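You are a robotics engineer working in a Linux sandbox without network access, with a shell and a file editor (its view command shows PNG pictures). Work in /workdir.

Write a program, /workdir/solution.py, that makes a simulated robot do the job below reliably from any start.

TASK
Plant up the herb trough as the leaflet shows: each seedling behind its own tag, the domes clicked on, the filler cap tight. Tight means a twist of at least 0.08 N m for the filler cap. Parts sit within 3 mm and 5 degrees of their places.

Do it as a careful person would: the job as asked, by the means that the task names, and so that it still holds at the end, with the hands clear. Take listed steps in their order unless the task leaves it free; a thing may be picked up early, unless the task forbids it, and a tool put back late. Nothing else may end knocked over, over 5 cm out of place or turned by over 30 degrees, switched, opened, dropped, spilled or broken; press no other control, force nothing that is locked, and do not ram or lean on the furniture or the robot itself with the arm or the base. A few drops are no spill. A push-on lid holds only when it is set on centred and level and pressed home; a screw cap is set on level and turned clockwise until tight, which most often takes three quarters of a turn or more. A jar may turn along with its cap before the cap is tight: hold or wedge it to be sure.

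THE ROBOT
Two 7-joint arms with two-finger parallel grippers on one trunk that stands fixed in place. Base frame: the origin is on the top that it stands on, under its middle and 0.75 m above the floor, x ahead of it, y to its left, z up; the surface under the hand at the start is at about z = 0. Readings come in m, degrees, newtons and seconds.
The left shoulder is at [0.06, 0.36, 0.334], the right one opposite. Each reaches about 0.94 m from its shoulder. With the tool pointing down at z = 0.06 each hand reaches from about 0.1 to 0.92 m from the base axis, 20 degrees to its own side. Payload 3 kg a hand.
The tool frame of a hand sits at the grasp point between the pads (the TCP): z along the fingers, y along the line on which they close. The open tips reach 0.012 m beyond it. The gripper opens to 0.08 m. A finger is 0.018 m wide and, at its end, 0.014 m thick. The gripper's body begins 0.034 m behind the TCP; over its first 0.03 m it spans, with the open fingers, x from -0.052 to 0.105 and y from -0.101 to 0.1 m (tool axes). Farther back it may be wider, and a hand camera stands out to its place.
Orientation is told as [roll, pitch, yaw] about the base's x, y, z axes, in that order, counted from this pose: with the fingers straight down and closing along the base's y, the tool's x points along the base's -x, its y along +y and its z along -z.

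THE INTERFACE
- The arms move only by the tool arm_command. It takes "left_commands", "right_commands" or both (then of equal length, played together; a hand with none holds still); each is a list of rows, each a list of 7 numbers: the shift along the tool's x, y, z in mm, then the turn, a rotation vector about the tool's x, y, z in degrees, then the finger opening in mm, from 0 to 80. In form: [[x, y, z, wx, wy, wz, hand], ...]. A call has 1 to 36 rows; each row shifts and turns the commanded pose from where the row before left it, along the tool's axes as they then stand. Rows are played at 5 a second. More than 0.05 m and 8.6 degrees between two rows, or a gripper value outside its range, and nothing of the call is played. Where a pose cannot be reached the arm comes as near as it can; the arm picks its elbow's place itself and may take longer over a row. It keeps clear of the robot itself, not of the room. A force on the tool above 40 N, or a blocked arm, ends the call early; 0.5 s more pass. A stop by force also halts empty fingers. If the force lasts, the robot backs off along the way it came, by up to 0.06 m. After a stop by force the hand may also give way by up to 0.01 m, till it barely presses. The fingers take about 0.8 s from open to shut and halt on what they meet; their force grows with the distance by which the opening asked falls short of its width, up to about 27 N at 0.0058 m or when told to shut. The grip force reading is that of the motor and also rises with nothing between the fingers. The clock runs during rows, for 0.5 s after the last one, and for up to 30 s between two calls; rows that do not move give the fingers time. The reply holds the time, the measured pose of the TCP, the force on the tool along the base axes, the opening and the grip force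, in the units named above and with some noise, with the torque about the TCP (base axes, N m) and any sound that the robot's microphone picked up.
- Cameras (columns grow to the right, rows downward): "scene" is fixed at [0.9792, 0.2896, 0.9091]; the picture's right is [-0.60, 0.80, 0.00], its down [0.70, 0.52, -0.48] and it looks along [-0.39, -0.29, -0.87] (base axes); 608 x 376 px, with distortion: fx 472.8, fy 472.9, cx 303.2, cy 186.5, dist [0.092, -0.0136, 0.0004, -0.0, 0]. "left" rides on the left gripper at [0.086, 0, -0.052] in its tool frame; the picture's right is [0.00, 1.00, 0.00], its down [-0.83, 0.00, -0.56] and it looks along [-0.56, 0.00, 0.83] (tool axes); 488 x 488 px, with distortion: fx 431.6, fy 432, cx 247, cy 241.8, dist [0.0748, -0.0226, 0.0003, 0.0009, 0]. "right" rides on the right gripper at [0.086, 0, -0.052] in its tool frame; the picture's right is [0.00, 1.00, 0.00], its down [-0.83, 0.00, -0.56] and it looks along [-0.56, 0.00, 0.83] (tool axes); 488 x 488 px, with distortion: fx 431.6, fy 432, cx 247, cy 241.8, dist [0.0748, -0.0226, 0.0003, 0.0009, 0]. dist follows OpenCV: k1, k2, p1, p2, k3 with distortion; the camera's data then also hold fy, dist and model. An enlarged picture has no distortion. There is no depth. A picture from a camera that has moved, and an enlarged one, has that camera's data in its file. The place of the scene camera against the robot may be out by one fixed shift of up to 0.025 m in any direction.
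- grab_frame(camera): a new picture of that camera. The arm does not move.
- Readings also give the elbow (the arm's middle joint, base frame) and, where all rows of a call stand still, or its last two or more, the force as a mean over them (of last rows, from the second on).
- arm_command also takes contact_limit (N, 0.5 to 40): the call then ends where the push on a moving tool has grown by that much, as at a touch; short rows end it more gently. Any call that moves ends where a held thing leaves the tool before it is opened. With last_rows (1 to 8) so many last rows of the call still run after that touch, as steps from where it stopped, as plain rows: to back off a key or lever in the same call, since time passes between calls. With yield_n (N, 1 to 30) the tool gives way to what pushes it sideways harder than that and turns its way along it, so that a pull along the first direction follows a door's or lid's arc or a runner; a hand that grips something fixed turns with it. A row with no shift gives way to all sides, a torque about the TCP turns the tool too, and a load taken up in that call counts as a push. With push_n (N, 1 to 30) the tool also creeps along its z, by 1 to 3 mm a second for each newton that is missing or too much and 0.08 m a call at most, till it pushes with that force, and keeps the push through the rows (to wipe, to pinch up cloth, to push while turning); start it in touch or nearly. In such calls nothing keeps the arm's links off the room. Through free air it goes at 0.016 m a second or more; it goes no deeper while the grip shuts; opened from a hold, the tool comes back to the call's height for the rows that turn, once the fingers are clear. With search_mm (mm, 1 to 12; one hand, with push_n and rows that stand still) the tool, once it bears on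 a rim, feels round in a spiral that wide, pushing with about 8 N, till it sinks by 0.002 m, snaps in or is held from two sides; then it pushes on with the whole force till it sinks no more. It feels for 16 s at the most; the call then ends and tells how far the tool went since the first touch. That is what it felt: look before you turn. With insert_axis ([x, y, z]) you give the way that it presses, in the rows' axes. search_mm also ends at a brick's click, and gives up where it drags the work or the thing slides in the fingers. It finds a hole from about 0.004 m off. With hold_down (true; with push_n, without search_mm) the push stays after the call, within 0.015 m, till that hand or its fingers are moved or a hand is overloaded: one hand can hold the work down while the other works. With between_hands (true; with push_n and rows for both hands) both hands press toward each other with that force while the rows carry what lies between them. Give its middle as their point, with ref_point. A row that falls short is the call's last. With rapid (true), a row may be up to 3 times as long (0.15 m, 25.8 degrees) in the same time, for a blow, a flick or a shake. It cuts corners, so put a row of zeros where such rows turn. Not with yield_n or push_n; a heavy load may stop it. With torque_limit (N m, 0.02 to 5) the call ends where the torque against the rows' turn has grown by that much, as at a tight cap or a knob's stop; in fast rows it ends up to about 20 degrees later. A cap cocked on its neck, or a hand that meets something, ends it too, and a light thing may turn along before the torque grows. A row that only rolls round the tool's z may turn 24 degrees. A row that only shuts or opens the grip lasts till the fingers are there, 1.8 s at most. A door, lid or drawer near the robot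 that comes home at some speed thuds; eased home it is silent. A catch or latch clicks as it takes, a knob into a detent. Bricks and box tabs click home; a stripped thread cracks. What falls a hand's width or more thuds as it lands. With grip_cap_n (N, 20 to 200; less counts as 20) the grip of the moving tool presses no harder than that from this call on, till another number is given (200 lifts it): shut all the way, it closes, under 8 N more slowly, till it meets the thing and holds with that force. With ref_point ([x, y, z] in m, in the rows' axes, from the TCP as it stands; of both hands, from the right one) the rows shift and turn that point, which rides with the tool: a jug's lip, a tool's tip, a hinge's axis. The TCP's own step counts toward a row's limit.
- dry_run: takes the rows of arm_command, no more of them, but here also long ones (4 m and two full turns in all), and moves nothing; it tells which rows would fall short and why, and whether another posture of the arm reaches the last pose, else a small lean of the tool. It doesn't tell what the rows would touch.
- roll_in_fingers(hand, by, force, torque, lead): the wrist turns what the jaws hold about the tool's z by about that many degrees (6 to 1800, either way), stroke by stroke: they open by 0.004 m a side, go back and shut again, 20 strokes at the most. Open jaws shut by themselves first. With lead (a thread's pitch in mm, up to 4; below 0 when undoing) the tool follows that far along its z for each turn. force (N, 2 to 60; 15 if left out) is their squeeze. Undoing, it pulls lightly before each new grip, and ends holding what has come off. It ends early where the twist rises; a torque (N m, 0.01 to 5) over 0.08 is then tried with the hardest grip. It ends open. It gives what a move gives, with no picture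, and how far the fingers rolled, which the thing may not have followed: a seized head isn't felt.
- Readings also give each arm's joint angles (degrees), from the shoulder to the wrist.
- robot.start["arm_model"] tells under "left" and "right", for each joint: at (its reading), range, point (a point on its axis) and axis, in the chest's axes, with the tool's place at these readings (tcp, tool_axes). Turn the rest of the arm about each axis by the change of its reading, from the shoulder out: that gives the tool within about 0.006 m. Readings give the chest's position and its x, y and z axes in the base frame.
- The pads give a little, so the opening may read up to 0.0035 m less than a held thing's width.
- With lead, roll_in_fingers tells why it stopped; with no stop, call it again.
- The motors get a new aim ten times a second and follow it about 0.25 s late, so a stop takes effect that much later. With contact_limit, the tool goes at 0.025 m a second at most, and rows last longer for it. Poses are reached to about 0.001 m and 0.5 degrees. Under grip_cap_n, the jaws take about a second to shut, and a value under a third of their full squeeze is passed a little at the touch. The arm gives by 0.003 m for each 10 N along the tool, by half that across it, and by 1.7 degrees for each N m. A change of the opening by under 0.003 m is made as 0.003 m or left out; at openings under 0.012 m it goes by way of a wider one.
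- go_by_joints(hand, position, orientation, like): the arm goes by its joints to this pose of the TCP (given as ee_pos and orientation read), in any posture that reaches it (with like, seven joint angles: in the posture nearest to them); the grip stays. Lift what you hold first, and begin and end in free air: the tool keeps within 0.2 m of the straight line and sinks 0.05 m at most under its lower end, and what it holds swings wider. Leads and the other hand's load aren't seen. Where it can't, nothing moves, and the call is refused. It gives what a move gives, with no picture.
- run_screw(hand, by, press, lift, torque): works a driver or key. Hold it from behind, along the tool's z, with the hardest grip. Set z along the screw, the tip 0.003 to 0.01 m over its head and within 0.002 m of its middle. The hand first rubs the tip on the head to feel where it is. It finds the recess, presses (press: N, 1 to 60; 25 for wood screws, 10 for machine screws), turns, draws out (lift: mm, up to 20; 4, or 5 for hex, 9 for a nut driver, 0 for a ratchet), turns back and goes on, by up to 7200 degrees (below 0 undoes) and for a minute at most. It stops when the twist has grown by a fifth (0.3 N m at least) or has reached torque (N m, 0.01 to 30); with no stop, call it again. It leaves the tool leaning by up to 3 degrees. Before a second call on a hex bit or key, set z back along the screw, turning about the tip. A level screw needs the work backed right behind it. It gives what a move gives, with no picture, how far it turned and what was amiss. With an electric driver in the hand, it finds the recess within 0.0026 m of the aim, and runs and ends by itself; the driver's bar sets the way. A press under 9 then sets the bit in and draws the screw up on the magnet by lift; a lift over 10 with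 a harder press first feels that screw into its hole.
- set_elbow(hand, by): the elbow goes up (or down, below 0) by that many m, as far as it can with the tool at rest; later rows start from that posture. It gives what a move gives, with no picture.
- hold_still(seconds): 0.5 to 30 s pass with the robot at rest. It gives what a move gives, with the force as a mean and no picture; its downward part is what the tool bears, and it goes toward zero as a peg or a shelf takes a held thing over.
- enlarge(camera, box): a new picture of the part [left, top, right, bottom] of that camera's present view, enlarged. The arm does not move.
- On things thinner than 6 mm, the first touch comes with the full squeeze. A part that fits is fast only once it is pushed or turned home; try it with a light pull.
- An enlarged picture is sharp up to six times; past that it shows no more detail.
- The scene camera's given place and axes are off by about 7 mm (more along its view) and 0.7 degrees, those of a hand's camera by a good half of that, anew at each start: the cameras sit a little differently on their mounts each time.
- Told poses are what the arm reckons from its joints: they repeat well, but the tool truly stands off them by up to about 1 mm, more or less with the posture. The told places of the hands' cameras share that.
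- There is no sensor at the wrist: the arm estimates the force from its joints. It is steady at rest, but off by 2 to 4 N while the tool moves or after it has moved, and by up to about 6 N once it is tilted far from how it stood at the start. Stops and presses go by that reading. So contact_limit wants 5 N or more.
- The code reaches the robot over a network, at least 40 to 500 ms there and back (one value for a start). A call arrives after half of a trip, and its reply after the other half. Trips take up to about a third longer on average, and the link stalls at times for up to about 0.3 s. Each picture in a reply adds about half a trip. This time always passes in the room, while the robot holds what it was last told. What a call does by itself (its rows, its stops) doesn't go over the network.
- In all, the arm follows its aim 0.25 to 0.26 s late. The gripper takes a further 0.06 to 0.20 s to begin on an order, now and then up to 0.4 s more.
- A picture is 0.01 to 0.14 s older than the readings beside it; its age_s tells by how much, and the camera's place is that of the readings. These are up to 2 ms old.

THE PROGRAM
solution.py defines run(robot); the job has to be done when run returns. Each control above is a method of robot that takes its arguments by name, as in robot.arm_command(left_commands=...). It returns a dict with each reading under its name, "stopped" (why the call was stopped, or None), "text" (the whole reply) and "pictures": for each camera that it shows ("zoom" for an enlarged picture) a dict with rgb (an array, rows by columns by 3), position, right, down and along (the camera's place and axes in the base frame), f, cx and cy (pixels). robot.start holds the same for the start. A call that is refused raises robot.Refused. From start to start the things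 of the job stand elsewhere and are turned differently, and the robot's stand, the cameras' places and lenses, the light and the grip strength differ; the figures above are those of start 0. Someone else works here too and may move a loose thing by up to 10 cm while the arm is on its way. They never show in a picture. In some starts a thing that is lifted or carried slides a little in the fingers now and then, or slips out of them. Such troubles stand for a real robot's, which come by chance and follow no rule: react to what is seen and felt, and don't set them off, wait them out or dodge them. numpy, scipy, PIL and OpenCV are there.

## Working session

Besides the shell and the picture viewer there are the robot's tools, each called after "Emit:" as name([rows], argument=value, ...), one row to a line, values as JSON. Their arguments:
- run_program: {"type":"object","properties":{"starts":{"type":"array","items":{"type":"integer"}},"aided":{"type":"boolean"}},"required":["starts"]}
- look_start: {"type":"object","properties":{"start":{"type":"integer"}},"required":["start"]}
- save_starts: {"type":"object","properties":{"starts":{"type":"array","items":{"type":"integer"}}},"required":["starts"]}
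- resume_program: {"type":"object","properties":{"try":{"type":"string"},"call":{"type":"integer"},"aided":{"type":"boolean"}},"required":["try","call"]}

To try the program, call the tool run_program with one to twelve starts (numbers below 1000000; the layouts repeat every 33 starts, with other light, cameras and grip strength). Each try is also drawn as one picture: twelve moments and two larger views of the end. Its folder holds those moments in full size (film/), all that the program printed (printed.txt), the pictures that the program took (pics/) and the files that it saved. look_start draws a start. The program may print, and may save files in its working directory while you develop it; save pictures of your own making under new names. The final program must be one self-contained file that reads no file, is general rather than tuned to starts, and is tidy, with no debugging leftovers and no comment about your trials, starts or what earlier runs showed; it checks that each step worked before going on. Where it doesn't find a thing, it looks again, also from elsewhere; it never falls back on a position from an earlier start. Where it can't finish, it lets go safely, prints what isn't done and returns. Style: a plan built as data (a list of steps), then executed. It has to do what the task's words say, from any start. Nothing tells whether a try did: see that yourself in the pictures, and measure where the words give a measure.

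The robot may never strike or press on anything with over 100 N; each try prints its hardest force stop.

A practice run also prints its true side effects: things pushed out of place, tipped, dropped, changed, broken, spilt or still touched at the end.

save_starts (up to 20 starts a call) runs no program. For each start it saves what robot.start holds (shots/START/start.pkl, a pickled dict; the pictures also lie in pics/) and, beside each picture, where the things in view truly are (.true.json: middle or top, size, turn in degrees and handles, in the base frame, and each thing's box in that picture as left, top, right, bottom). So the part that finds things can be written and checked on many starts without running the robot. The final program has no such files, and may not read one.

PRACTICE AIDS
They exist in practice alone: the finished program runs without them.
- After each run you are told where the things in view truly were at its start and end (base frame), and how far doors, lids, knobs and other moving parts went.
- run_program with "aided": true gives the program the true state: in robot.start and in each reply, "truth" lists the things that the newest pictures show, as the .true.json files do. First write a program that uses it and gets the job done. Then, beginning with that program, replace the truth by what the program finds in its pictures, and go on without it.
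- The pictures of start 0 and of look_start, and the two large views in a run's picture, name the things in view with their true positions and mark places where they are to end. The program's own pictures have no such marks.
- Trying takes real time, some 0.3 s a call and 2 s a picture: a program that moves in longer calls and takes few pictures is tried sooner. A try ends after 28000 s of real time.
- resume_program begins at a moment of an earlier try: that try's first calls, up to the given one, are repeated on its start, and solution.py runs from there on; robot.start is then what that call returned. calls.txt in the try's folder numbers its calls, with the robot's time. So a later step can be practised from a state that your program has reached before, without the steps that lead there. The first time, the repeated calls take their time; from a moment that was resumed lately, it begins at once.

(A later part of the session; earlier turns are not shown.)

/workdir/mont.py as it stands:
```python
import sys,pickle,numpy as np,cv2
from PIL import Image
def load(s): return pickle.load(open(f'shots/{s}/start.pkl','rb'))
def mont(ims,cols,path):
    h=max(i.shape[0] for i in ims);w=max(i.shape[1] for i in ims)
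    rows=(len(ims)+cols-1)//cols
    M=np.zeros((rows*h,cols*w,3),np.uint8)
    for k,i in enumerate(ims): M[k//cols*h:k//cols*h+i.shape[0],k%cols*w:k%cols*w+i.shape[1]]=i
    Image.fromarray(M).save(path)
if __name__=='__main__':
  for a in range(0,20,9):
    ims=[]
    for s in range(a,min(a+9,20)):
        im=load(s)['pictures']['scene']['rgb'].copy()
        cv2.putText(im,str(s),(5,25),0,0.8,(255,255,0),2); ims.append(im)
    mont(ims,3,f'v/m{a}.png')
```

View /workdir/v/a.png

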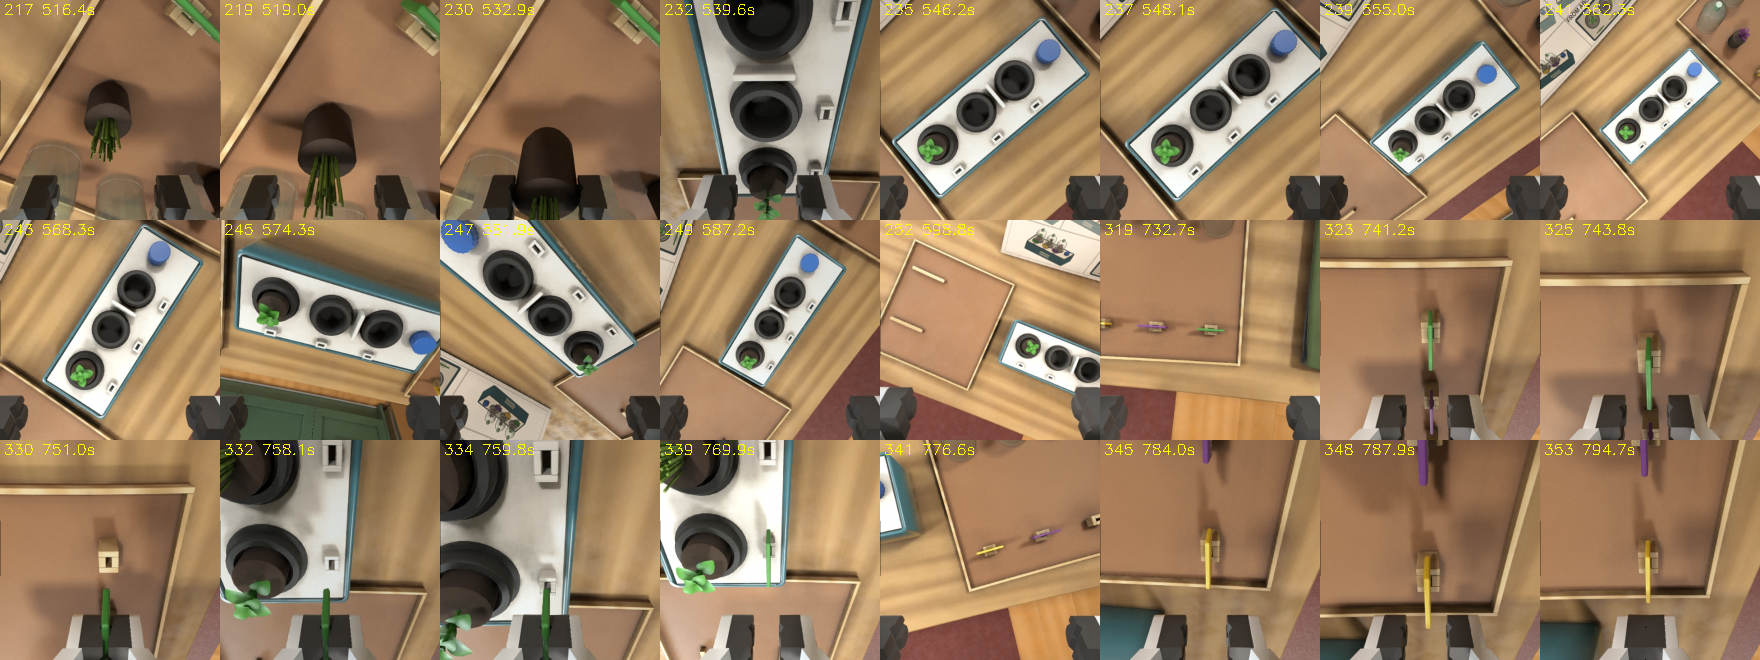

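Emit:
run_program(starts=[179463,943524,180155,312945,339302,215208,583220,947499,733100,676732,221590])

```text
start 179463: the program ran to its end; ended at 976 s after 451 calls; force stops 0; side effects: none; picture: runs/058_start179463/film.png
truly, at the start (base frame, m): herb trough middle [0.514, -0.024, 0.031], turned 96.0 degrees; pot deck middle [0.57, -0.474, 0.021], turned 2.0 degrees; wick pot middle [0.482, -0.378, 0.032], turned -89.0 degrees; basil seedling middle [0.52, 0.309, 0.036], turned 97.0 degrees; basil tag middle [0.59, 0.403, 0.025], turned 97.0 degrees; wick pot middle [0.522, -0.294, 0.032], turned 93.0 degrees; chive seedling middle [0.529, 0.384, 0.038], turned -114.0 degrees; chive tag middle [0.61, 0.234, 0.025], turned 97.0 degrees; wick pot middle [0.404, -0.301, 0.032], turned 76.0 degrees; red kale seedling middle [0.53, 0.224, 0.035], turned 97.0 degrees; red kale tag middle [0.6, 0.318, 0.025], turned 97.0 degrees; filler cap middle [0.519, -0.225, 0.013], turned 93.0 degrees; clear dome middle [0.436, 0.213, 0.047], turned 97.0 degrees; clear dome middle [0.426, 0.298, 0.047], turned 97.0 degrees; parts tray middle [0.51, 0.308, 0.012], turned 97.0 degrees; folded shorts middle [0.509, 0.696, 0.024], turned 92.0 degrees
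truly, at the end (base frame, m): herb trough middle [0.515, -0.024, 0.031], turned 96.0 degrees; pot deck middle [0.515, -0.025, 0.067], turned 97.0 degrees; wick pot middle [0.5, 0.024, 0.048], turned -25.0 degrees; basil seedling middle [0.518, -0.114, 0.079], turned 159.0 degrees; basil tag middle [0.563, -0.11, 0.07], turned 97.0 degrees; wick pot middle [0.517, -0.114, 0.048], turned 129.0 degrees; chive seedling middle [0.508, -0.046, 0.081], turned 178.0 degrees; chive tag middle [0.555, -0.04, 0.07], turned 97.0 degrees; wick pot middle [0.508, -0.046, 0.048], turned 142.0 degrees; red kale seedling middle [0.501, 0.024, 0.078], turned 161.0 degrees; red kale tag middle [0.547, 0.029, 0.07], turned 97.0 degrees; filler cap middle [0.494, 0.082, 0.069], turned -66.0 degrees; clear dome middle [0.517, -0.114, 0.105], turned 154.0 degrees; clear dome middle [0.508, -0.046, 0.105], turned 124.0 degrees; clear dome middle [0.5, 0.024, 0.105], turned -127.0 degrees; folded shorts middle [0.509, 0.696, 0.024], turned 92.0 degrees
All done.

start 943524: the program ran to its end; ended at 790 s after 405 calls; force stops 0; side effects: none; picture: runs/058_start943524/film.png
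truly, at the start (base frame, m): herb trough middle [0.513, -0.085, 0.031], turned 96.0 degrees; pot deck middle [0.46, -0.515, 0.024], turned 18.0 degrees; wick pot middle [0.651, -0.139, 0.027], turned -59.0 degrees; basil seedling middle [0.551, 0.232, 0.036], turned 90.0 degrees; basil tag middle [0.63, 0.317, 0.025], turned 90.0 degrees; wick pot middle [0.491, -0.355, 0.032], turned 84.0 degrees; chive seedling middle [0.55, 0.317, 0.038], turned 90.0 degrees; chive tag middle [0.631, 0.147, 0.025], turned 90.0 degrees; wick pot middle [0.209, -0.361, 0.027], turned 148.0 degrees; red kale seedling middle [0.551, 0.147, 0.035], turned 90.0 degrees; red kale tag middle [0.631, 0.232, 0.025], turned 90.0 degrees; filler cap middle [0.499, -0.287, 0.013], turned 84.0 degrees; clear dome middle [0.456, 0.146, 0.047], turned 90.0 degrees; clear dome middle [0.456, 0.231, 0.047], turned 90.0 degrees; clear dome middle [0.455, 0.316, 0.047], turned 90.0 degrees; parts tray middle [0.541, 0.232, 0.012], turned 90.0 degrees
truly, at the end (base frame, m): herb trough middle [0.514, -0.085, 0.031], turned 96.0 degrees; pot deck middle [0.513, -0.084, 0.067], turned 96.0 degrees; wick pot middle [0.514, -0.175, 0.048], turned -24.0 degrees; basil seedling middle [0.513, -0.176, 0.079], turned 88.0 degrees; basil tag middle [0.56, -0.17, 0.07], turned 97.0 degrees; wick pot middle [0.506, -0.105, 0.048], turned 135.0 degrees; chive seedling middle [0.506, -0.105, 0.081], turned 148.0 degrees; chive tag middle [0.553, -0.1, 0.07], turned 96.0 degrees; wick pot middle [0.499, -0.036, 0.048], turned -130.0 degrees; red kale seedling middle [0.499, -0.035, 0.078], turned 160.0 degrees; red kale tag middle [0.546, -0.031, 0.07], turned 96.0 degrees; filler cap middle [0.494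, 0.022, 0.069], turned -76.0 degrees; clear dome middle [0.514, -0.175, 0.105], turned 71.0 degrees; clear dome middle [0.506, -0.105, 0.105], turned 106.0 degrees; clear dome middle [0.499, -0.036, 0.105], turned 2.0 degrees; orange walking shorts middle [0.309, 0.612, 0.028], its own corners (two of the hem, then the upper outer ends) [[0.275, 0.639, 0.001], [0.273, 0.544, 0.001], [0.257, 0.533, 0.044], [0.248, 0.661, 0.011]], the middle of its top edge [0.291, 0.53, 0.051], 22% lying open
All done.

start 180155: the program ran to its end; ended at 841 s after 383 calls; force stops 0; side effects: none; picture: runs/058_start180155/film.png
truly, at the start (base frame, m): herb trough middle [0.544, -0.035, 0.031], turned 80.0 degrees; pot deck middle [0.442, -0.47, 0.023], turned -162.0 degrees; wick pot middle [0.627, -0.305, 0.032], turned -111.0 degrees; basil seedling middle [0.566, 0.293, 0.036], turned 93.0 degrees; basil tag middle [0.642, 0.381, 0.025], turned 93.0 degrees; wick pot middle [0.532, -0.309, 0.032], turned 82.0 degrees; chive seedling middle [0.562, 0.378, 0.038], turned 93.0 degrees; chive tag middle [0.649, 0.211, 0.025], turned 93.0 degrees; wick pot middle [0.443, -0.296, 0.032], turned 82.0 degrees; red kale seedling middle [0.569, 0.208, 0.035], turned 93.0 degrees; red kale tag middle [0.646, 0.296, 0.025], turned 93.0 degrees; filler cap middle [0.542, -0.24, 0.013], turned 82.0 degrees; clear dome middle [0.475, 0.204, 0.047], turned 93.0 degrees; clear dome middle [0.471, 0.289, 0.047], turned 93.0 degrees; clear dome middle [0.467, 0.373, 0.047], turned 93.0 degrees; herb trough leaflet middle [0.231, -0.054, 0.133], turned 80.0 degrees
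truly, at the end (base frame, m): herb trough middle [0.544, -0.035, 0.031], turned 80.0 degrees; pot deck middle [0.543, -0.036, 0.067], turned 80.0 degrees; wick pot middle [0.543, 0.015, 0.048], turned -52.0 degrees; basil seedling middle [0.519, -0.122, 0.079], turned 70.0 degrees; basil tag middle [0.565, -0.132, 0.07], turned 80.0 degrees; wick pot middle [0.519, -0.123, 0.048], turned 103.0 degrees; chive seedling middle [0.532, -0.054, 0.081], turned 148.0 degrees; chive tag middle [0.577, -0.062, 0.07], turned 80.0 degrees; wick pot middle [0.531, -0.054, 0.048], turned 130.0 degrees; red kale seedling middle [0.542, 0.015, 0.078], turned 159.0 degrees; red kale tag middle [0.589, 0.006, 0.07], turned 80.0 degrees; filler cap middle [0.553, 0.072, 0.069], turned -111.0 degrees; clear dome middle [0.519, -0.123, 0.105], turned 85.0 degrees; clear dome middle [0.531, -0.054, 0.105], turned 110.0 degrees; clear dome middle [0.543, 0.015, 0.105], turned -4.0 degrees; orange walking shorts middle [0.29, 0.642, 0.028], its own corners (two of the hem, then the upper outer ends) [[0.254, 0.667, 0.001], [0.258, 0.573, 0.001], [0.244, 0.56, 0.044], [0.227, 0.688, 0.011]], the middle of its top edge [0.278, 0.56, 0.051], 22% lying open
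All done.

start 312945: the program ran to its end; ended at 1027 s after 443 calls; force stops 0; side effects: none; picture: runs/058_start312945/film.png
truly, at the start (base frame, m): herb trough middle [0.51, -0.076, 0.031], turned 84.0 degrees; pot deck middle [0.559, -0.531, 0.023], turned 174.0 degrees; wick pot middle [0.672, -0.204, 0.027], turned 4.0 degrees; basil seedling middle [0.597, 0.227, 0.036], turned 81.0 degrees; basil tag middle [0.689, 0.299, 0.025], turned 81.0 degrees; wick pot middle [0.519, -0.362, 0.032], turned 86.0 degrees; chive seedling middle [0.61, 0.311, 0.038], turned 81.0 degrees; chive tag middle [0.664, 0.131, 0.025], turned 81.0 degrees; wick pot middle [0.407, -0.324, 0.032], turned -120.0 degrees; red kale seedling middle [0.567, 0.133, 0.035], turned 48.0 degrees; red kale tag middle [0.676, 0.215, 0.025], turned 81.0 degrees; filler cap middle [0.523, -0.293, 0.013], turned 86.0 degrees; clear dome middle [0.491, 0.157, 0.047], turned 81.0 degrees; clear dome middle [0.503, 0.241, 0.047], turned 81.0 degrees; clear dome middle [0.516, 0.325, 0.047], turned 81.0 degrees; parts tray middle [0.587, 0.229, 0.012], turned 81.0 degrees
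truly, at the end (base frame, m): herb trough middle [0.509, -0.075, 0.031], turned 84.0 degrees; pot deck middle [0.51, -0.076, 0.067], turned 84.0 degrees; wick pot middle [0.492, -0.164, 0.048], turned -67.0 degrees; basil seedling middle [0.491, -0.164, 0.079], turned -8.0 degrees; basil tag middle [0.538, -0.17, 0.07], turned 84.0 degrees; wick pot middle [0.507, -0.024, 0.048], turned 96.0 degrees; chive seedling middle [0.499, -0.095, 0.081], turned 147.0 degrees; chive tag middle [0.546, -0.1, 0.07], turned 83.0 degrees; wick pot middle [0.5, -0.094, 0.048], turned -80.0 degrees; red kale seedling middle [0.506, -0.025, 0.078], turned 145.0 degrees; red kale tag middle [0.553, -0.03, 0.07], turned -96.0 degrees; filler cap middle [0.513, 0.033, 0.069], turned -71.0 degrees; clear dome middle [0.492, -0.164, 0.105], turned 55.0 degrees; clear dome middle [0.5, -0.094, 0.105], turned 62.0 degrees; clear dome middle [0.507, -0.024, 0.105], turned 66.0 degrees; orange walking shorts middle [0.336, 0.619, 0.028], its own corners (two of the hem, then the upper outer ends) [[0.302, 0.646, 0.001], [0.3, 0.552, 0.001], [0.285, 0.54, 0.044], [0.276, 0.668, 0.011]], the middle of its top edge [0.319, 0.538, 0.051], 22% lying open
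pot: the pot is not where it was
red kale tag: stopped in row 9 (left hand): the held thing left the tool; the commanded pose is now the measured one
All done.

start 339302: the program ran to its end; ended at 906 s after 434 calls; force stops 0; side effects: none; picture: runs/058_start339302/film.png
truly, at the start (base frame, m): herb trough middle [0.541, -0.044, 0.031], turned 98.0 degrees; pot deck middle [0.585, -0.413, 0.025], turned -177.0 degrees; wick pot middle [0.487, -0.254, 0.032], turned 41.0 degrees; basil seedling middle [0.534, 0.279, 0.036], turned 91.0 degrees; basil tag middle [0.613, 0.365, 0.025], turned 91.0 degrees; wick pot middle [0.58, -0.308, 0.032], turned 93.0 degrees; chive seedling middle [0.533, 0.364, 0.038], turned 91.0 degrees; chive tag middle [0.615, 0.195, 0.025], turned 91.0 degrees; wick pot middle [0.487, -0.539, 0.027], turned 109.0 degrees; red kale seedling middle [0.535, 0.194, 0.035], turned 91.0 degrees; red kale tag middle [0.614, 0.28, 0.025], turned 91.0 degrees; filler cap middle [0.576, -0.239, 0.013], turned 93.0 degrees; clear dome middle [0.44, 0.192, 0.047], turned 91.0 degrees; clear dome middle [0.422, 0.273, 0.034], turned 180.0 degrees; clear dome middle [0.438, 0.362, 0.047], turned 91.0 degrees; folded shorts middle [0.52, 0.67, 0.024], turned 94.0 degrees
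truly, at the end (base frame, m): herb trough middle [0.541, -0.044, 0.031], turned 99.0 degrees; pot deck middle [0.54, -0.043, 0.067], turned 99.0 degrees; wick pot middle [0.546, -0.133, 0.048], turned 68.0 degrees; basil seedling middle [0.545, -0.132, 0.079], turned 76.0 degrees; basil tag middle [0.592, -0.126, 0.07], turned 99.0 degrees; wick pot middle [0.535, -0.064, 0.048], turned 111.0 degrees; chive seedling middle [0.534, -0.063, 0.081], turned 33.0 degrees; chive tag middle [0.581, -0.057, 0.07], turned 99.0 degrees; wick pot middle [0.524, 0.004, 0.048], turned 167.0 degrees; red kale seedling middle [0.524, 0.005, 0.078], turned 61.0 degrees; red kale tag middle [0.57, 0.013, 0.07], turned 99.0 degrees; filler cap middle [0.516, 0.062, 0.069], turned -79.0 degrees; clear dome middle [0.546, -0.133, 0.105], turned 107.0 degrees; clear dome middle [0.524, 0.004, 0.105], turned 116.0 degrees; clear dome middle [0.535, -0.064, 0.105], turned -10.0 degrees; orange walking shorts middle [0.248, 0.619, 0.028], its own corners (two of the hem, then the upper outer ends) [[0.209, 0.64, 0.001], [0.222, 0.546, 0.001], [0.209, 0.533, 0.044], [0.18, 0.658, 0.011]], the middle of its top edge [0.243, 0.535, 0.051], 22% lying open
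All done.

start 215208: the program ran to its end; ended at 850 s after 424 calls; force stops 0; side effects: none; picture: runs/058_start215208/film.png
truly, at the start (base frame, m): herb trough middle [0.544, -0.108, 0.031], turned 92.0 degrees; pot deck middle [0.523, -0.491, 0.025], turned 174.0 degrees; wick pot middle [0.677, -0.159, 0.027], turned -22.0 degrees; basil seedling middle [0.563, 0.217, 0.036], turned 103.0 degrees; basil tag middle [0.623, 0.317, 0.025], turned 103.0 degrees; wick pot middle [0.533, -0.386, 0.032], turned 84.0 degrees; chive seedling middle [0.553, 0.321, 0.038], turned 151.0 degrees; chive tag middle [0.66, 0.151, 0.025], turned 103.0 degrees; wick pot middle [0.443, -0.377, 0.032], turned 84.0 degrees; red kale seedling middle [0.582, 0.134, 0.035], turned 103.0 degrees; red kale tag middle [0.641, 0.234, 0.025], turned 103.0 degrees; filler cap middle [0.539, -0.317, 0.013], turned 84.0 degrees; clear dome middle [0.489, 0.113, 0.047], turned 103.0 degrees; clear dome middle [0.471, 0.196, 0.047], turned 103.0 degrees; clear dome middle [0.45, 0.28, 0.034], turned -109.0 degrees; herb trough leaflet middle [0.235, -0.097, 0.133], turned 89.0 degrees
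truly, at the end (base frame, m): herb trough middle [0.546, -0.109, 0.031], turned 91.0 degrees; pot deck middle [0.546, -0.11, 0.067], turned 91.0 degrees; wick pot middle [0.54, -0.2, 0.048], turned 12.0 degrees; basil seedling middle [0.54, -0.2, 0.079], turned 106.0 degrees; basil tag middle [0.586, -0.199, 0.07], turned 91.0 degrees; wick pot middle [0.538, -0.129, 0.048], turned 113.0 degrees; chive seedling middle [0.538, -0.129, 0.081], turned 97.0 degrees; chive tag middle [0.585, -0.129, 0.07], turned 91.0 degrees; wick pot middle [0.537, -0.06, 0.048], turned 159.0 degrees; red kale seedling middle [0.537, -0.06, 0.078], turned 174.0 degrees; red kale tag middle [0.584, -0.059, 0.07], turned 91.0 degrees; filler cap middle [0.537, -0.002, 0.069], turned -73.0 degrees; clear dome middle [0.54, -0.2, 0.105], turned 72.0 degrees; clear dome middle [0.538, -0.129, 0.105], turned 147.0 degrees; clear dome middle [0.537, -0.06, 0.105], turned 179.0 degrees; orange walking shorts middle [0.272, 0.568, 0.028], its own corners (two of the hem, then the upper outer ends) [[0.235, 0.591, 0.001], [0.242, 0.497, 0.001], [0.228, 0.484, 0.044], [0.206, 0.611, 0.011]], the middle of its top edge [0.262, 0.485, 0.051], 22% lying open
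All done.

start 583220: the program ran to its end; ended at 881 s after 443 calls; force stops 0; side effects: none; picture: runs/058_start583220/film.png
truly, at the start (base frame, m): herb trough middle [0.514, -0.075, 0.031], turned 81.0 degrees; pot deck middle [0.516, -0.453, 0.025], turned 169.0 degrees; wick pot middle [0.663, -0.336, 0.032], turned -56.0 degrees; basil seedling middle [0.595, 0.239, 0.036], turned 74.0 degrees; basil tag middle [0.695, 0.298, 0.025], turned 74.0 degrees; wick pot middle [0.535, -0.348, 0.032], turned 79.0 degrees; chive seedling middle [0.618, 0.32, 0.038], turned 74.0 degrees; chive tag middle [0.649, 0.135, 0.025], turned 74.0 degrees; wick pot middle [0.653, -0.086, 0.027], turned 12.0 degrees; red kale seedling middle [0.572, 0.157, 0.035], turned 74.0 degrees; red kale tag middle [0.672, 0.217, 0.025], turned 74.0 degrees; filler cap middle [0.548, -0.281, 0.013], turned 79.0 degrees; clear dome middle [0.473, 0.165, 0.034], turned -80.0 degrees; clear dome middle [0.504, 0.265, 0.047], turned 74.0 degrees; clear dome middle [0.527, 0.346, 0.047], turned 74.0 degrees; parts tray middle [0.585, 0.241, 0.012], turned 74.0 degrees
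truly, at the end (base frame, m): herb trough middle [0.514, -0.075, 0.031], turned 81.0 degrees; pot deck middle [0.514, -0.076, 0.067], turned 81.0 degrees; wick pot middle [0.514, -0.026, 0.048], turned 9.0 degrees; basil seedling middle [0.492, -0.163, 0.079], turned 46.0 degrees; basil tag middle [0.538, -0.171, 0.07], turned 82.0 degrees; wick pot middle [0.503, -0.095, 0.048], turned 93.0 degrees; chive seedling middle [0.503, -0.094, 0.081], turned 144.0 degrees; chive tag middle [0.549, -0.102, 0.07], turned 81.0 degrees; wick pot middle [0.492, -0.163, 0.048], turned 34.0 degrees; red kale seedling middle [0.514, -0.026, 0.078], turned 69.0 degrees; red kale tag middle [0.56, -0.033, 0.07], turned 82.0 degrees; filler cap middle [0.523, 0.032, 0.069], turned -107.0 degrees; clear dome middle [0.514, -0.026, 0.105], turned -100.0 degrees; clear dome middle [0.492, -0.163, 0.105], turned 20.0 degrees; clear dome middle [0.503, -0.095, 0.105], turned 43.0 degrees; orange walking shorts middle [0.353, 0.628, 0.028], its own corners (two of the hem, then the upper outer ends) [[0.318, 0.656, 0.001], [0.315, 0.561, 0.001], [0.3, 0.55, 0.044], [0.292, 0.678, 0.011]], the middle of its top edge [0.334, 0.547, 0.051], 22% lying open
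dome: the dome is not where it was
All done.

start 947499: the program ran to its end; ended at 740 s after 376 calls; force stops 0; side effects: none; picture: runs/058_start947499/film.png
truly, at the start (base frame, m): herb trough middle [0.456, -0.047, 0.031], turned 84.0 degrees; pot deck middle [0.484, -0.424, 0.025], turned -177.0 degrees; wick pot middle [0.574, -0.236, 0.032], turned 152.0 degrees; basil seedling middle [0.523, 0.258, 0.036], turned 82.0 degrees; basil tag middle [0.615, 0.331, 0.025], turned 82.0 degrees; wick pot middle [0.478, -0.318, 0.032], turned 93.0 degrees; chive seedling middle [0.536, 0.342, 0.038], turned 82.0 degrees; chive tag middle [0.59, 0.162, 0.025], turned 82.0 degrees; wick pot middle [0.384, -0.311, 0.032], turned -94.0 degrees; red kale seedling middle [0.511, 0.174, 0.035], turned 82.0 degrees; red kale tag middle [0.602, 0.247, 0.025], turned 82.0 degrees; filler cap middle [0.459, -0.249, 0.013], turned 128.0 degrees; clear dome middle [0.417, 0.188, 0.047], turned 82.0 degrees; clear dome middle [0.429, 0.272, 0.047], turned 82.0 degrees; clear dome middle [0.442, 0.356, 0.047], turned 82.0 degrees; folded shorts middle [0.519, 0.672, 0.024], turned 89.0 degrees
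truly, at the end (base frame, m): herb trough middle [0.456, -0.047, 0.031], turned 84.0 degrees; pot deck middle [0.455, -0.048, 0.067], turned 84.0 degrees; wick pot middle [0.437, -0.136, 0.048], turned -146.0 degrees; basil seedling middle [0.437, -0.136, 0.079], turned 58.0 degrees; basil tag middle [0.484, -0.142, 0.07], turned 84.0 degrees; wick pot middle [0.445, -0.066, 0.048], turned 142.0 degrees; chive seedling middle [0.445, -0.066, 0.081], turned 128.0 degrees; chive tag middle [0.491, -0.072, 0.07], turned 84.0 degrees; wick pot middle [0.452, 0.003, 0.048], turned -28.0 degrees; red kale seedling middle [0.453, 0.003, 0.078], turned 162.0 degrees; red kale tag middle [0.498, -0.002, 0.07], turned 85.0 degrees; filler cap middle [0.459, 0.06, 0.069], turned -33.0 degrees; clear dome middle [0.437, -0.136, 0.105], turned 130.0 degrees; clear dome middle [0.445, -0.066, 0.105], turned -9.0 degrees; clear dome middle [0.452, 0.003, 0.105], turned 6.0 degrees; folded shorts middle [0.519, 0.672, 0.024], turned 89.0 degrees
All done.

start 733100: the program ran to its end; ended at 855 s after 420 calls; force stops 0; side effects: none; picture: runs/058_start733100/film.png
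truly, at the start (base frame, m): herb trough middle [0.551, -0.099, 0.031], turned 73.0 degrees; pot deck middle [0.459, -0.488, 0.025], turned -15.0 degrees; wick pot middle [0.663, -0.43, 0.032], turned 74.0 degrees; basil seedling middle [0.562, 0.221, 0.036], turned 99.0 degrees; basil tag middle [0.628, 0.318, 0.025], turned 99.0 degrees; wick pot middle [0.556, -0.371, 0.032], turned 88.0 degrees; chive seedling middle [0.549, 0.305, 0.038], turned 99.0 degrees; chive tag middle [0.655, 0.15, 0.025], turned 99.0 degrees; wick pot middle [0.469, -0.347, 0.032], turned 127.0 degrees; red kale seedling middle [0.576, 0.137, 0.035], turned 99.0 degrees; red kale tag middle [0.641, 0.234, 0.025], turned 99.0 degrees; filler cap middle [0.559, -0.302, 0.013], turned 88.0 degrees; clear dome middle [0.482, 0.122, 0.047], turned 99.0 degrees; clear dome middle [0.469, 0.206, 0.047], turned 99.0 degrees; clear dome middle [0.474, 0.301, 0.034], turned -18.0 degrees; parts tray middle [0.552, 0.22, 0.012], turned 99.0 degrees
truly, at the end (base frame, m): herb trough middle [0.55, -0.099, 0.031], turned 73.0 degrees; pot deck middle [0.551, -0.1, 0.067], turned 73.0 degrees; wick pot middle [0.558, -0.051, 0.048], turned 144.0 degrees; basil seedling middle [0.515, -0.183, 0.079], turned 171.0 degrees; basil tag middle [0.56, -0.198, 0.07], turned 72.0 degrees; wick pot middle [0.537, -0.116, 0.048], turned 86.0 degrees; chive seedling middle [0.537, -0.115, 0.081], turned 156.0 degrees; chive tag middle [0.581, -0.13, 0.07], turned 73.0 degrees; wick pot middle [0.516, -0.183, 0.048], turned 173.0 degrees; red kale seedling middle [0.558, -0.051, 0.078], turned 112.0 degrees; red kale tag middle [0.602, -0.064, 0.07], turned 73.0 degrees; filler cap middle [0.575,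 0.006, 0.069], turned -78.0 degrees; clear dome middle [0.516, -0.183, 0.105], turned 24.0 degrees; clear dome middle [0.537, -0.116, 0.105], turned 69.0 degrees; clear dome middle [0.558, -0.051, 0.105], turned -140.0 degrees; orange walking shorts middle [0.27, 0.572, 0.028], its own corners (two of the hem, then the upper outer ends) [[0.233, 0.595, 0.001], [0.242, 0.501, 0.001], [0.228, 0.487, 0.044], [0.204, 0.614, 0.011]], the middle of its top edge [0.262, 0.489, 0.051], 22% lying open
All done.

start 676732: the program ran to its end; ended at 810 s after 393 calls; force stops 0; side effects: none; picture: runs/058_start676732/film.png
truly, at the start (base frame, m): herb trough middle [0.511, -0.012, 0.031], turned 94.0 degrees; pot deck middle [0.495, -0.426, 0.025], turned 17.0 degrees; wick pot middle [0.666, -0.018, 0.027], turned -61.0 degrees; basil seedling middle [0.539, 0.303, 0.036], turned 81.0 degrees; basil tag middle [0.631, 0.374, 0.025], turned 81.0 degrees; wick pot middle [0.535, -0.285, 0.032], turned 95.0 degrees; chive seedling middle [0.546, 0.395, 0.038], turned -113.0 degrees; chive tag middle [0.605, 0.206, 0.025], turned 81.0 degrees; wick pot middle [0.449, -0.278, 0.032], turned 68.0 degrees; red kale seedling middle [0.526, 0.219, 0.035], turned 81.0 degrees; red kale tag middle [0.618, 0.29, 0.025], turned 81.0 degrees; filler cap middle [0.529, -0.216, 0.013], turned 95.0 degrees; clear dome middle [0.432, 0.234, 0.047], turned 81.0 degrees; clear dome middle [0.445, 0.318, 0.047], turned 81.0 degrees; clear dome middle [0.459, 0.402, 0.047], turned 81.0 degrees; parts tray middle [0.529, 0.304, 0.012], turned 81.0 degrees
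truly, at the end (base frame, m): herb trough middle [0.511, -0.012, 0.031], turned 94.0 degrees; pot deck middle [0.512, -0.012, 0.067], turned 94.0 degrees; wick pot middle [0.51, -0.103, 0.048], turned -40.0 degrees; basil seedling middle [0.51, -0.102, 0.079], turned 25.0 degrees; basil tag middle [0.556, -0.099, 0.07], turned 93.0 degrees; wick pot middle [0.499, 0.037, 0.048], turned 111.0 degrees; chive seedling middle [0.504, -0.032, 0.081], turned -53.0 degrees; chive tag middle [0.551, -0.029, 0.07], turned 94.0 degrees; wick pot middle [0.504, -0.033, 0.048], turned 135.0 degrees; red kale seedling middle [0.499, 0.038, 0.078], turned -169.0 degrees; red kale tag middle [0.546, 0.04, 0.07], turned 94.0 degrees; filler cap middle [0.496, 0.095, 0.069], turned -66.0 degrees; clear dome middle [0.51, -0.103, 0.105], turned 105.0 degrees; clear dome middle [0.504, -0.033, 0.105], turned -28.0 degrees; clear dome middle [0.499, 0.037, 0.105], turned -3.0 degrees; orange walking shorts middle [0.259, 0.672, 0.028], its own corners (two of the hem, then the upper outer ends) [[0.222, 0.696, 0.001], [0.229, 0.602, 0.001], [0.215, 0.589, 0.044], [0.194, 0.716, 0.011]], the middle of its top edge [0.249, 0.589, 0.051], 22% lying open
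red kale seedling: the red kale seedling is not where it was
All done.

start 221590: the program ran to its end; ended at 941 s after 454 calls; force stops 0; side effects: none; picture: runs/058_start221590/film.png
truly, at the start (base frame, m): herb trough middle [0.539, -0.024, 0.031], turned 86.0 degrees; pot deck middle [0.618, -0.435, 0.025], turned 179.0 degrees; wick pot middle [0.667, -0.125, 0.027], turned -63.0 degrees; basil seedling middle [0.527, 0.311, 0.036], turned 91.0 degrees; basil tag middle [0.605, 0.398, 0.025], turned 91.0 degrees; wick pot middle [0.56, -0.292, 0.032], turned 92.0 degrees; chive seedling middle [0.525, 0.396, 0.038], turned 91.0 degrees; chive tag middle [0.609, 0.228, 0.025], turned 91.0 degrees; wick pot middle [0.471, -0.295, 0.032], turned 92.0 degrees; red kale seedling middle [0.529, 0.226, 0.035], turned 91.0 degrees; red kale tag middle [0.607, 0.313, 0.025], turned 91.0 degrees; filler cap middle [0.558, -0.223, 0.013], turned 92.0 degrees; clear dome middle [0.416, 0.224, 0.034], turned 64.0 degrees; clear dome middle [0.432, 0.309, 0.047], turned 91.0 degrees; clear dome middle [0.418, 0.384, 0.034], turned -115.0 degrees; parts tray middle [0.517, 0.311, 0.012], turned 91.0 degrees
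truly, at the end (base frame, m): herb trough middle [0.539, -0.024, 0.031], turned 86.0 degrees; pot deck middle [0.537, -0.025, 0.067], turned 86.0 degrees; wick pot middle [0.524, -0.114, 0.048], turned -143.0 degrees; basil seedling middle [0.523, -0.114, 0.079], turned 77.0 degrees; basil tag middle [0.57, -0.118, 0.07], turned 86.0 degrees; wick pot middle [0.528, -0.045, 0.048], turned 113.0 degrees; chive seedling middle [0.527, -0.044, 0.081], turned 140.0 degrees; chive tag middle [0.574, -0.048, 0.07], turned 86.0 degrees; wick pot middle [0.532, 0.025, 0.048], turned 147.0 degrees; red kale seedling middle [0.532, 0.026, 0.078], turned 18.0 degrees; red kale tag middle [0.579, 0.022, 0.07], turned 87.0 degrees; filler cap middle [0.536, 0.083, 0.069], turned -74.0 degrees; clear dome middle [0.528, -0.045, 0.105], turned -154.0 degrees; clear dome middle [0.524, -0.114, 0.105], turned 95.0 degrees; clear dome middle [0.532, 0.025, 0.105], turned -137.0 degrees; orange walking shorts middle [0.249, 0.653, 0.028], its own corners (two of the hem, then the upper outer ends) [[0.212, 0.676, 0.001], [0.221, 0.582, 0.001], [0.207, 0.569, 0.044], [0.183, 0.695, 0.011]], the middle of its top edge [0.241, 0.57, 0.051], 22% lying open
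All done.
```

```bash
cd /workdir && ls runs/058_start312945 runs/058_start312945/pics | head -150 && cat runs/058_start312945/printed.txt | tail -40 && cat fm.py
```

```text
runs/058_start312945:
calls.txt
film
film.png
pics
printed.txt
solution.py

runs/058_start312945/pics:
000_left.json
000_left.png
000_right.json
000_right.png
000_scene.json
000_scene.png
004_right.json
004_right.png
006_right.json
006_right.png
009_right.json
009_right.png
013_left.json
013_left.png
015_left.json
015_left.png
019_right.json
019_right.png
022_right.json
022_right.png
025_right.json
025_right.png
028_right.json
028_right.png
031_right.json
031_right.png
034_right.json
034_right.png
039_right.json
039_right.png
041_right.json
041_right.png
047_right.json
047_right.png
051_right.json
051_right.png
053_right.json
053_right.png
055_right.json
055_right.png
057_right.json
057_right.png
065_right.json
065_right.png
069_left.json
069_left.png
072_left.json
072_left.png
074_left.json
074_left.png
078_left.json
078_left.png
083_right.json
083_right.png
088_right.json
088_right.png
090_right.json
090_right.png
096_right.json
096_right.png
098_right.json
098_right.png
100_right.json
100_right.png
107_right.json
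107_right.png
109_right.json
109_right.png
114_right.json
114_right.png
116_right.json
116_right.png
121_right.json
121_right.png
124_right.json
124_right.png
126_right.json
126_right.png
131_right.json
131_right.png
134_right.json
134_right.png
138_right.json
138_right.png
141_right.json
141_right.png
144_right.json
144_right.png
146_right.json
146_right.png
150_right.json
150_right.png
152_right.json
152_right.png
158_right.json
158_right.png
160_right.json
160_right.png
162_right.json
162_right.png
168_right.json
168_right.png
170_right.json
170_right.png
174_right.json
174_right.png
177_right.json
177_right.png
182_right.json
182_right.png
184_right.json
184_right.png
186_right.json
186_right.png
192_right.json
192_right.png
196_left.json
196_left.png
201_left.json
201_left.png
203_left.json
203_left.png
223_left.json
223_left.png
225_left.json
225_left.png
227_left.json
227_left.png
232_left.json
232_left.png
235_left.json
235_left.png
241_left.json
241_left.png
243_left.json
243_left.png
252_left.json
252_left.png
254_left.json
254_left.png
256_left.json
pot: the pot is not where it was
red kale tag: stopped in row 9 (left hand): the held thing left the tool; the commanded pose is now the measured one
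All done.
"""fm.py run start t0 t1 : pictures of a plain run between two robot times"""
import sys,glob,cv2,re
from mont import mont
d=f'runs/{int(sys.argv[1]):03d}_start{sys.argv[2]}';fs=sorted(f for f in glob.glob(d+'/pics/*.png') if '/000_' not in f)
g=[l.split() for l in open(d+'/calls.txt') if 'grab_frame' in l];print(len(fs),len(g));ims=[]
for f,(n,t,*_) in zip(fs,g):
    if any(float(a)<=float(t)<=float(b) for a,b in zip(sys.argv[3::2],sys.argv[4::2])):
        im=cv2.resize(cv2.imread(f)[...,::-1],(220,220),interpolation=cv2.INTER_AREA);cv2.putText(im,f'{n} {t}s',(3,14),0,.5,(255,255,0),1);ims.append(im)
mont(ims,8,'v/a.png')
```

```bash
cd /workdir; wc -l src/*
```

```text
  133 src/a_head.py
  174 src/b_shapes.py
  626 src/c_vision.py
  226 src/d_arm.py
  765 src/e_job.py
 1924 total
```

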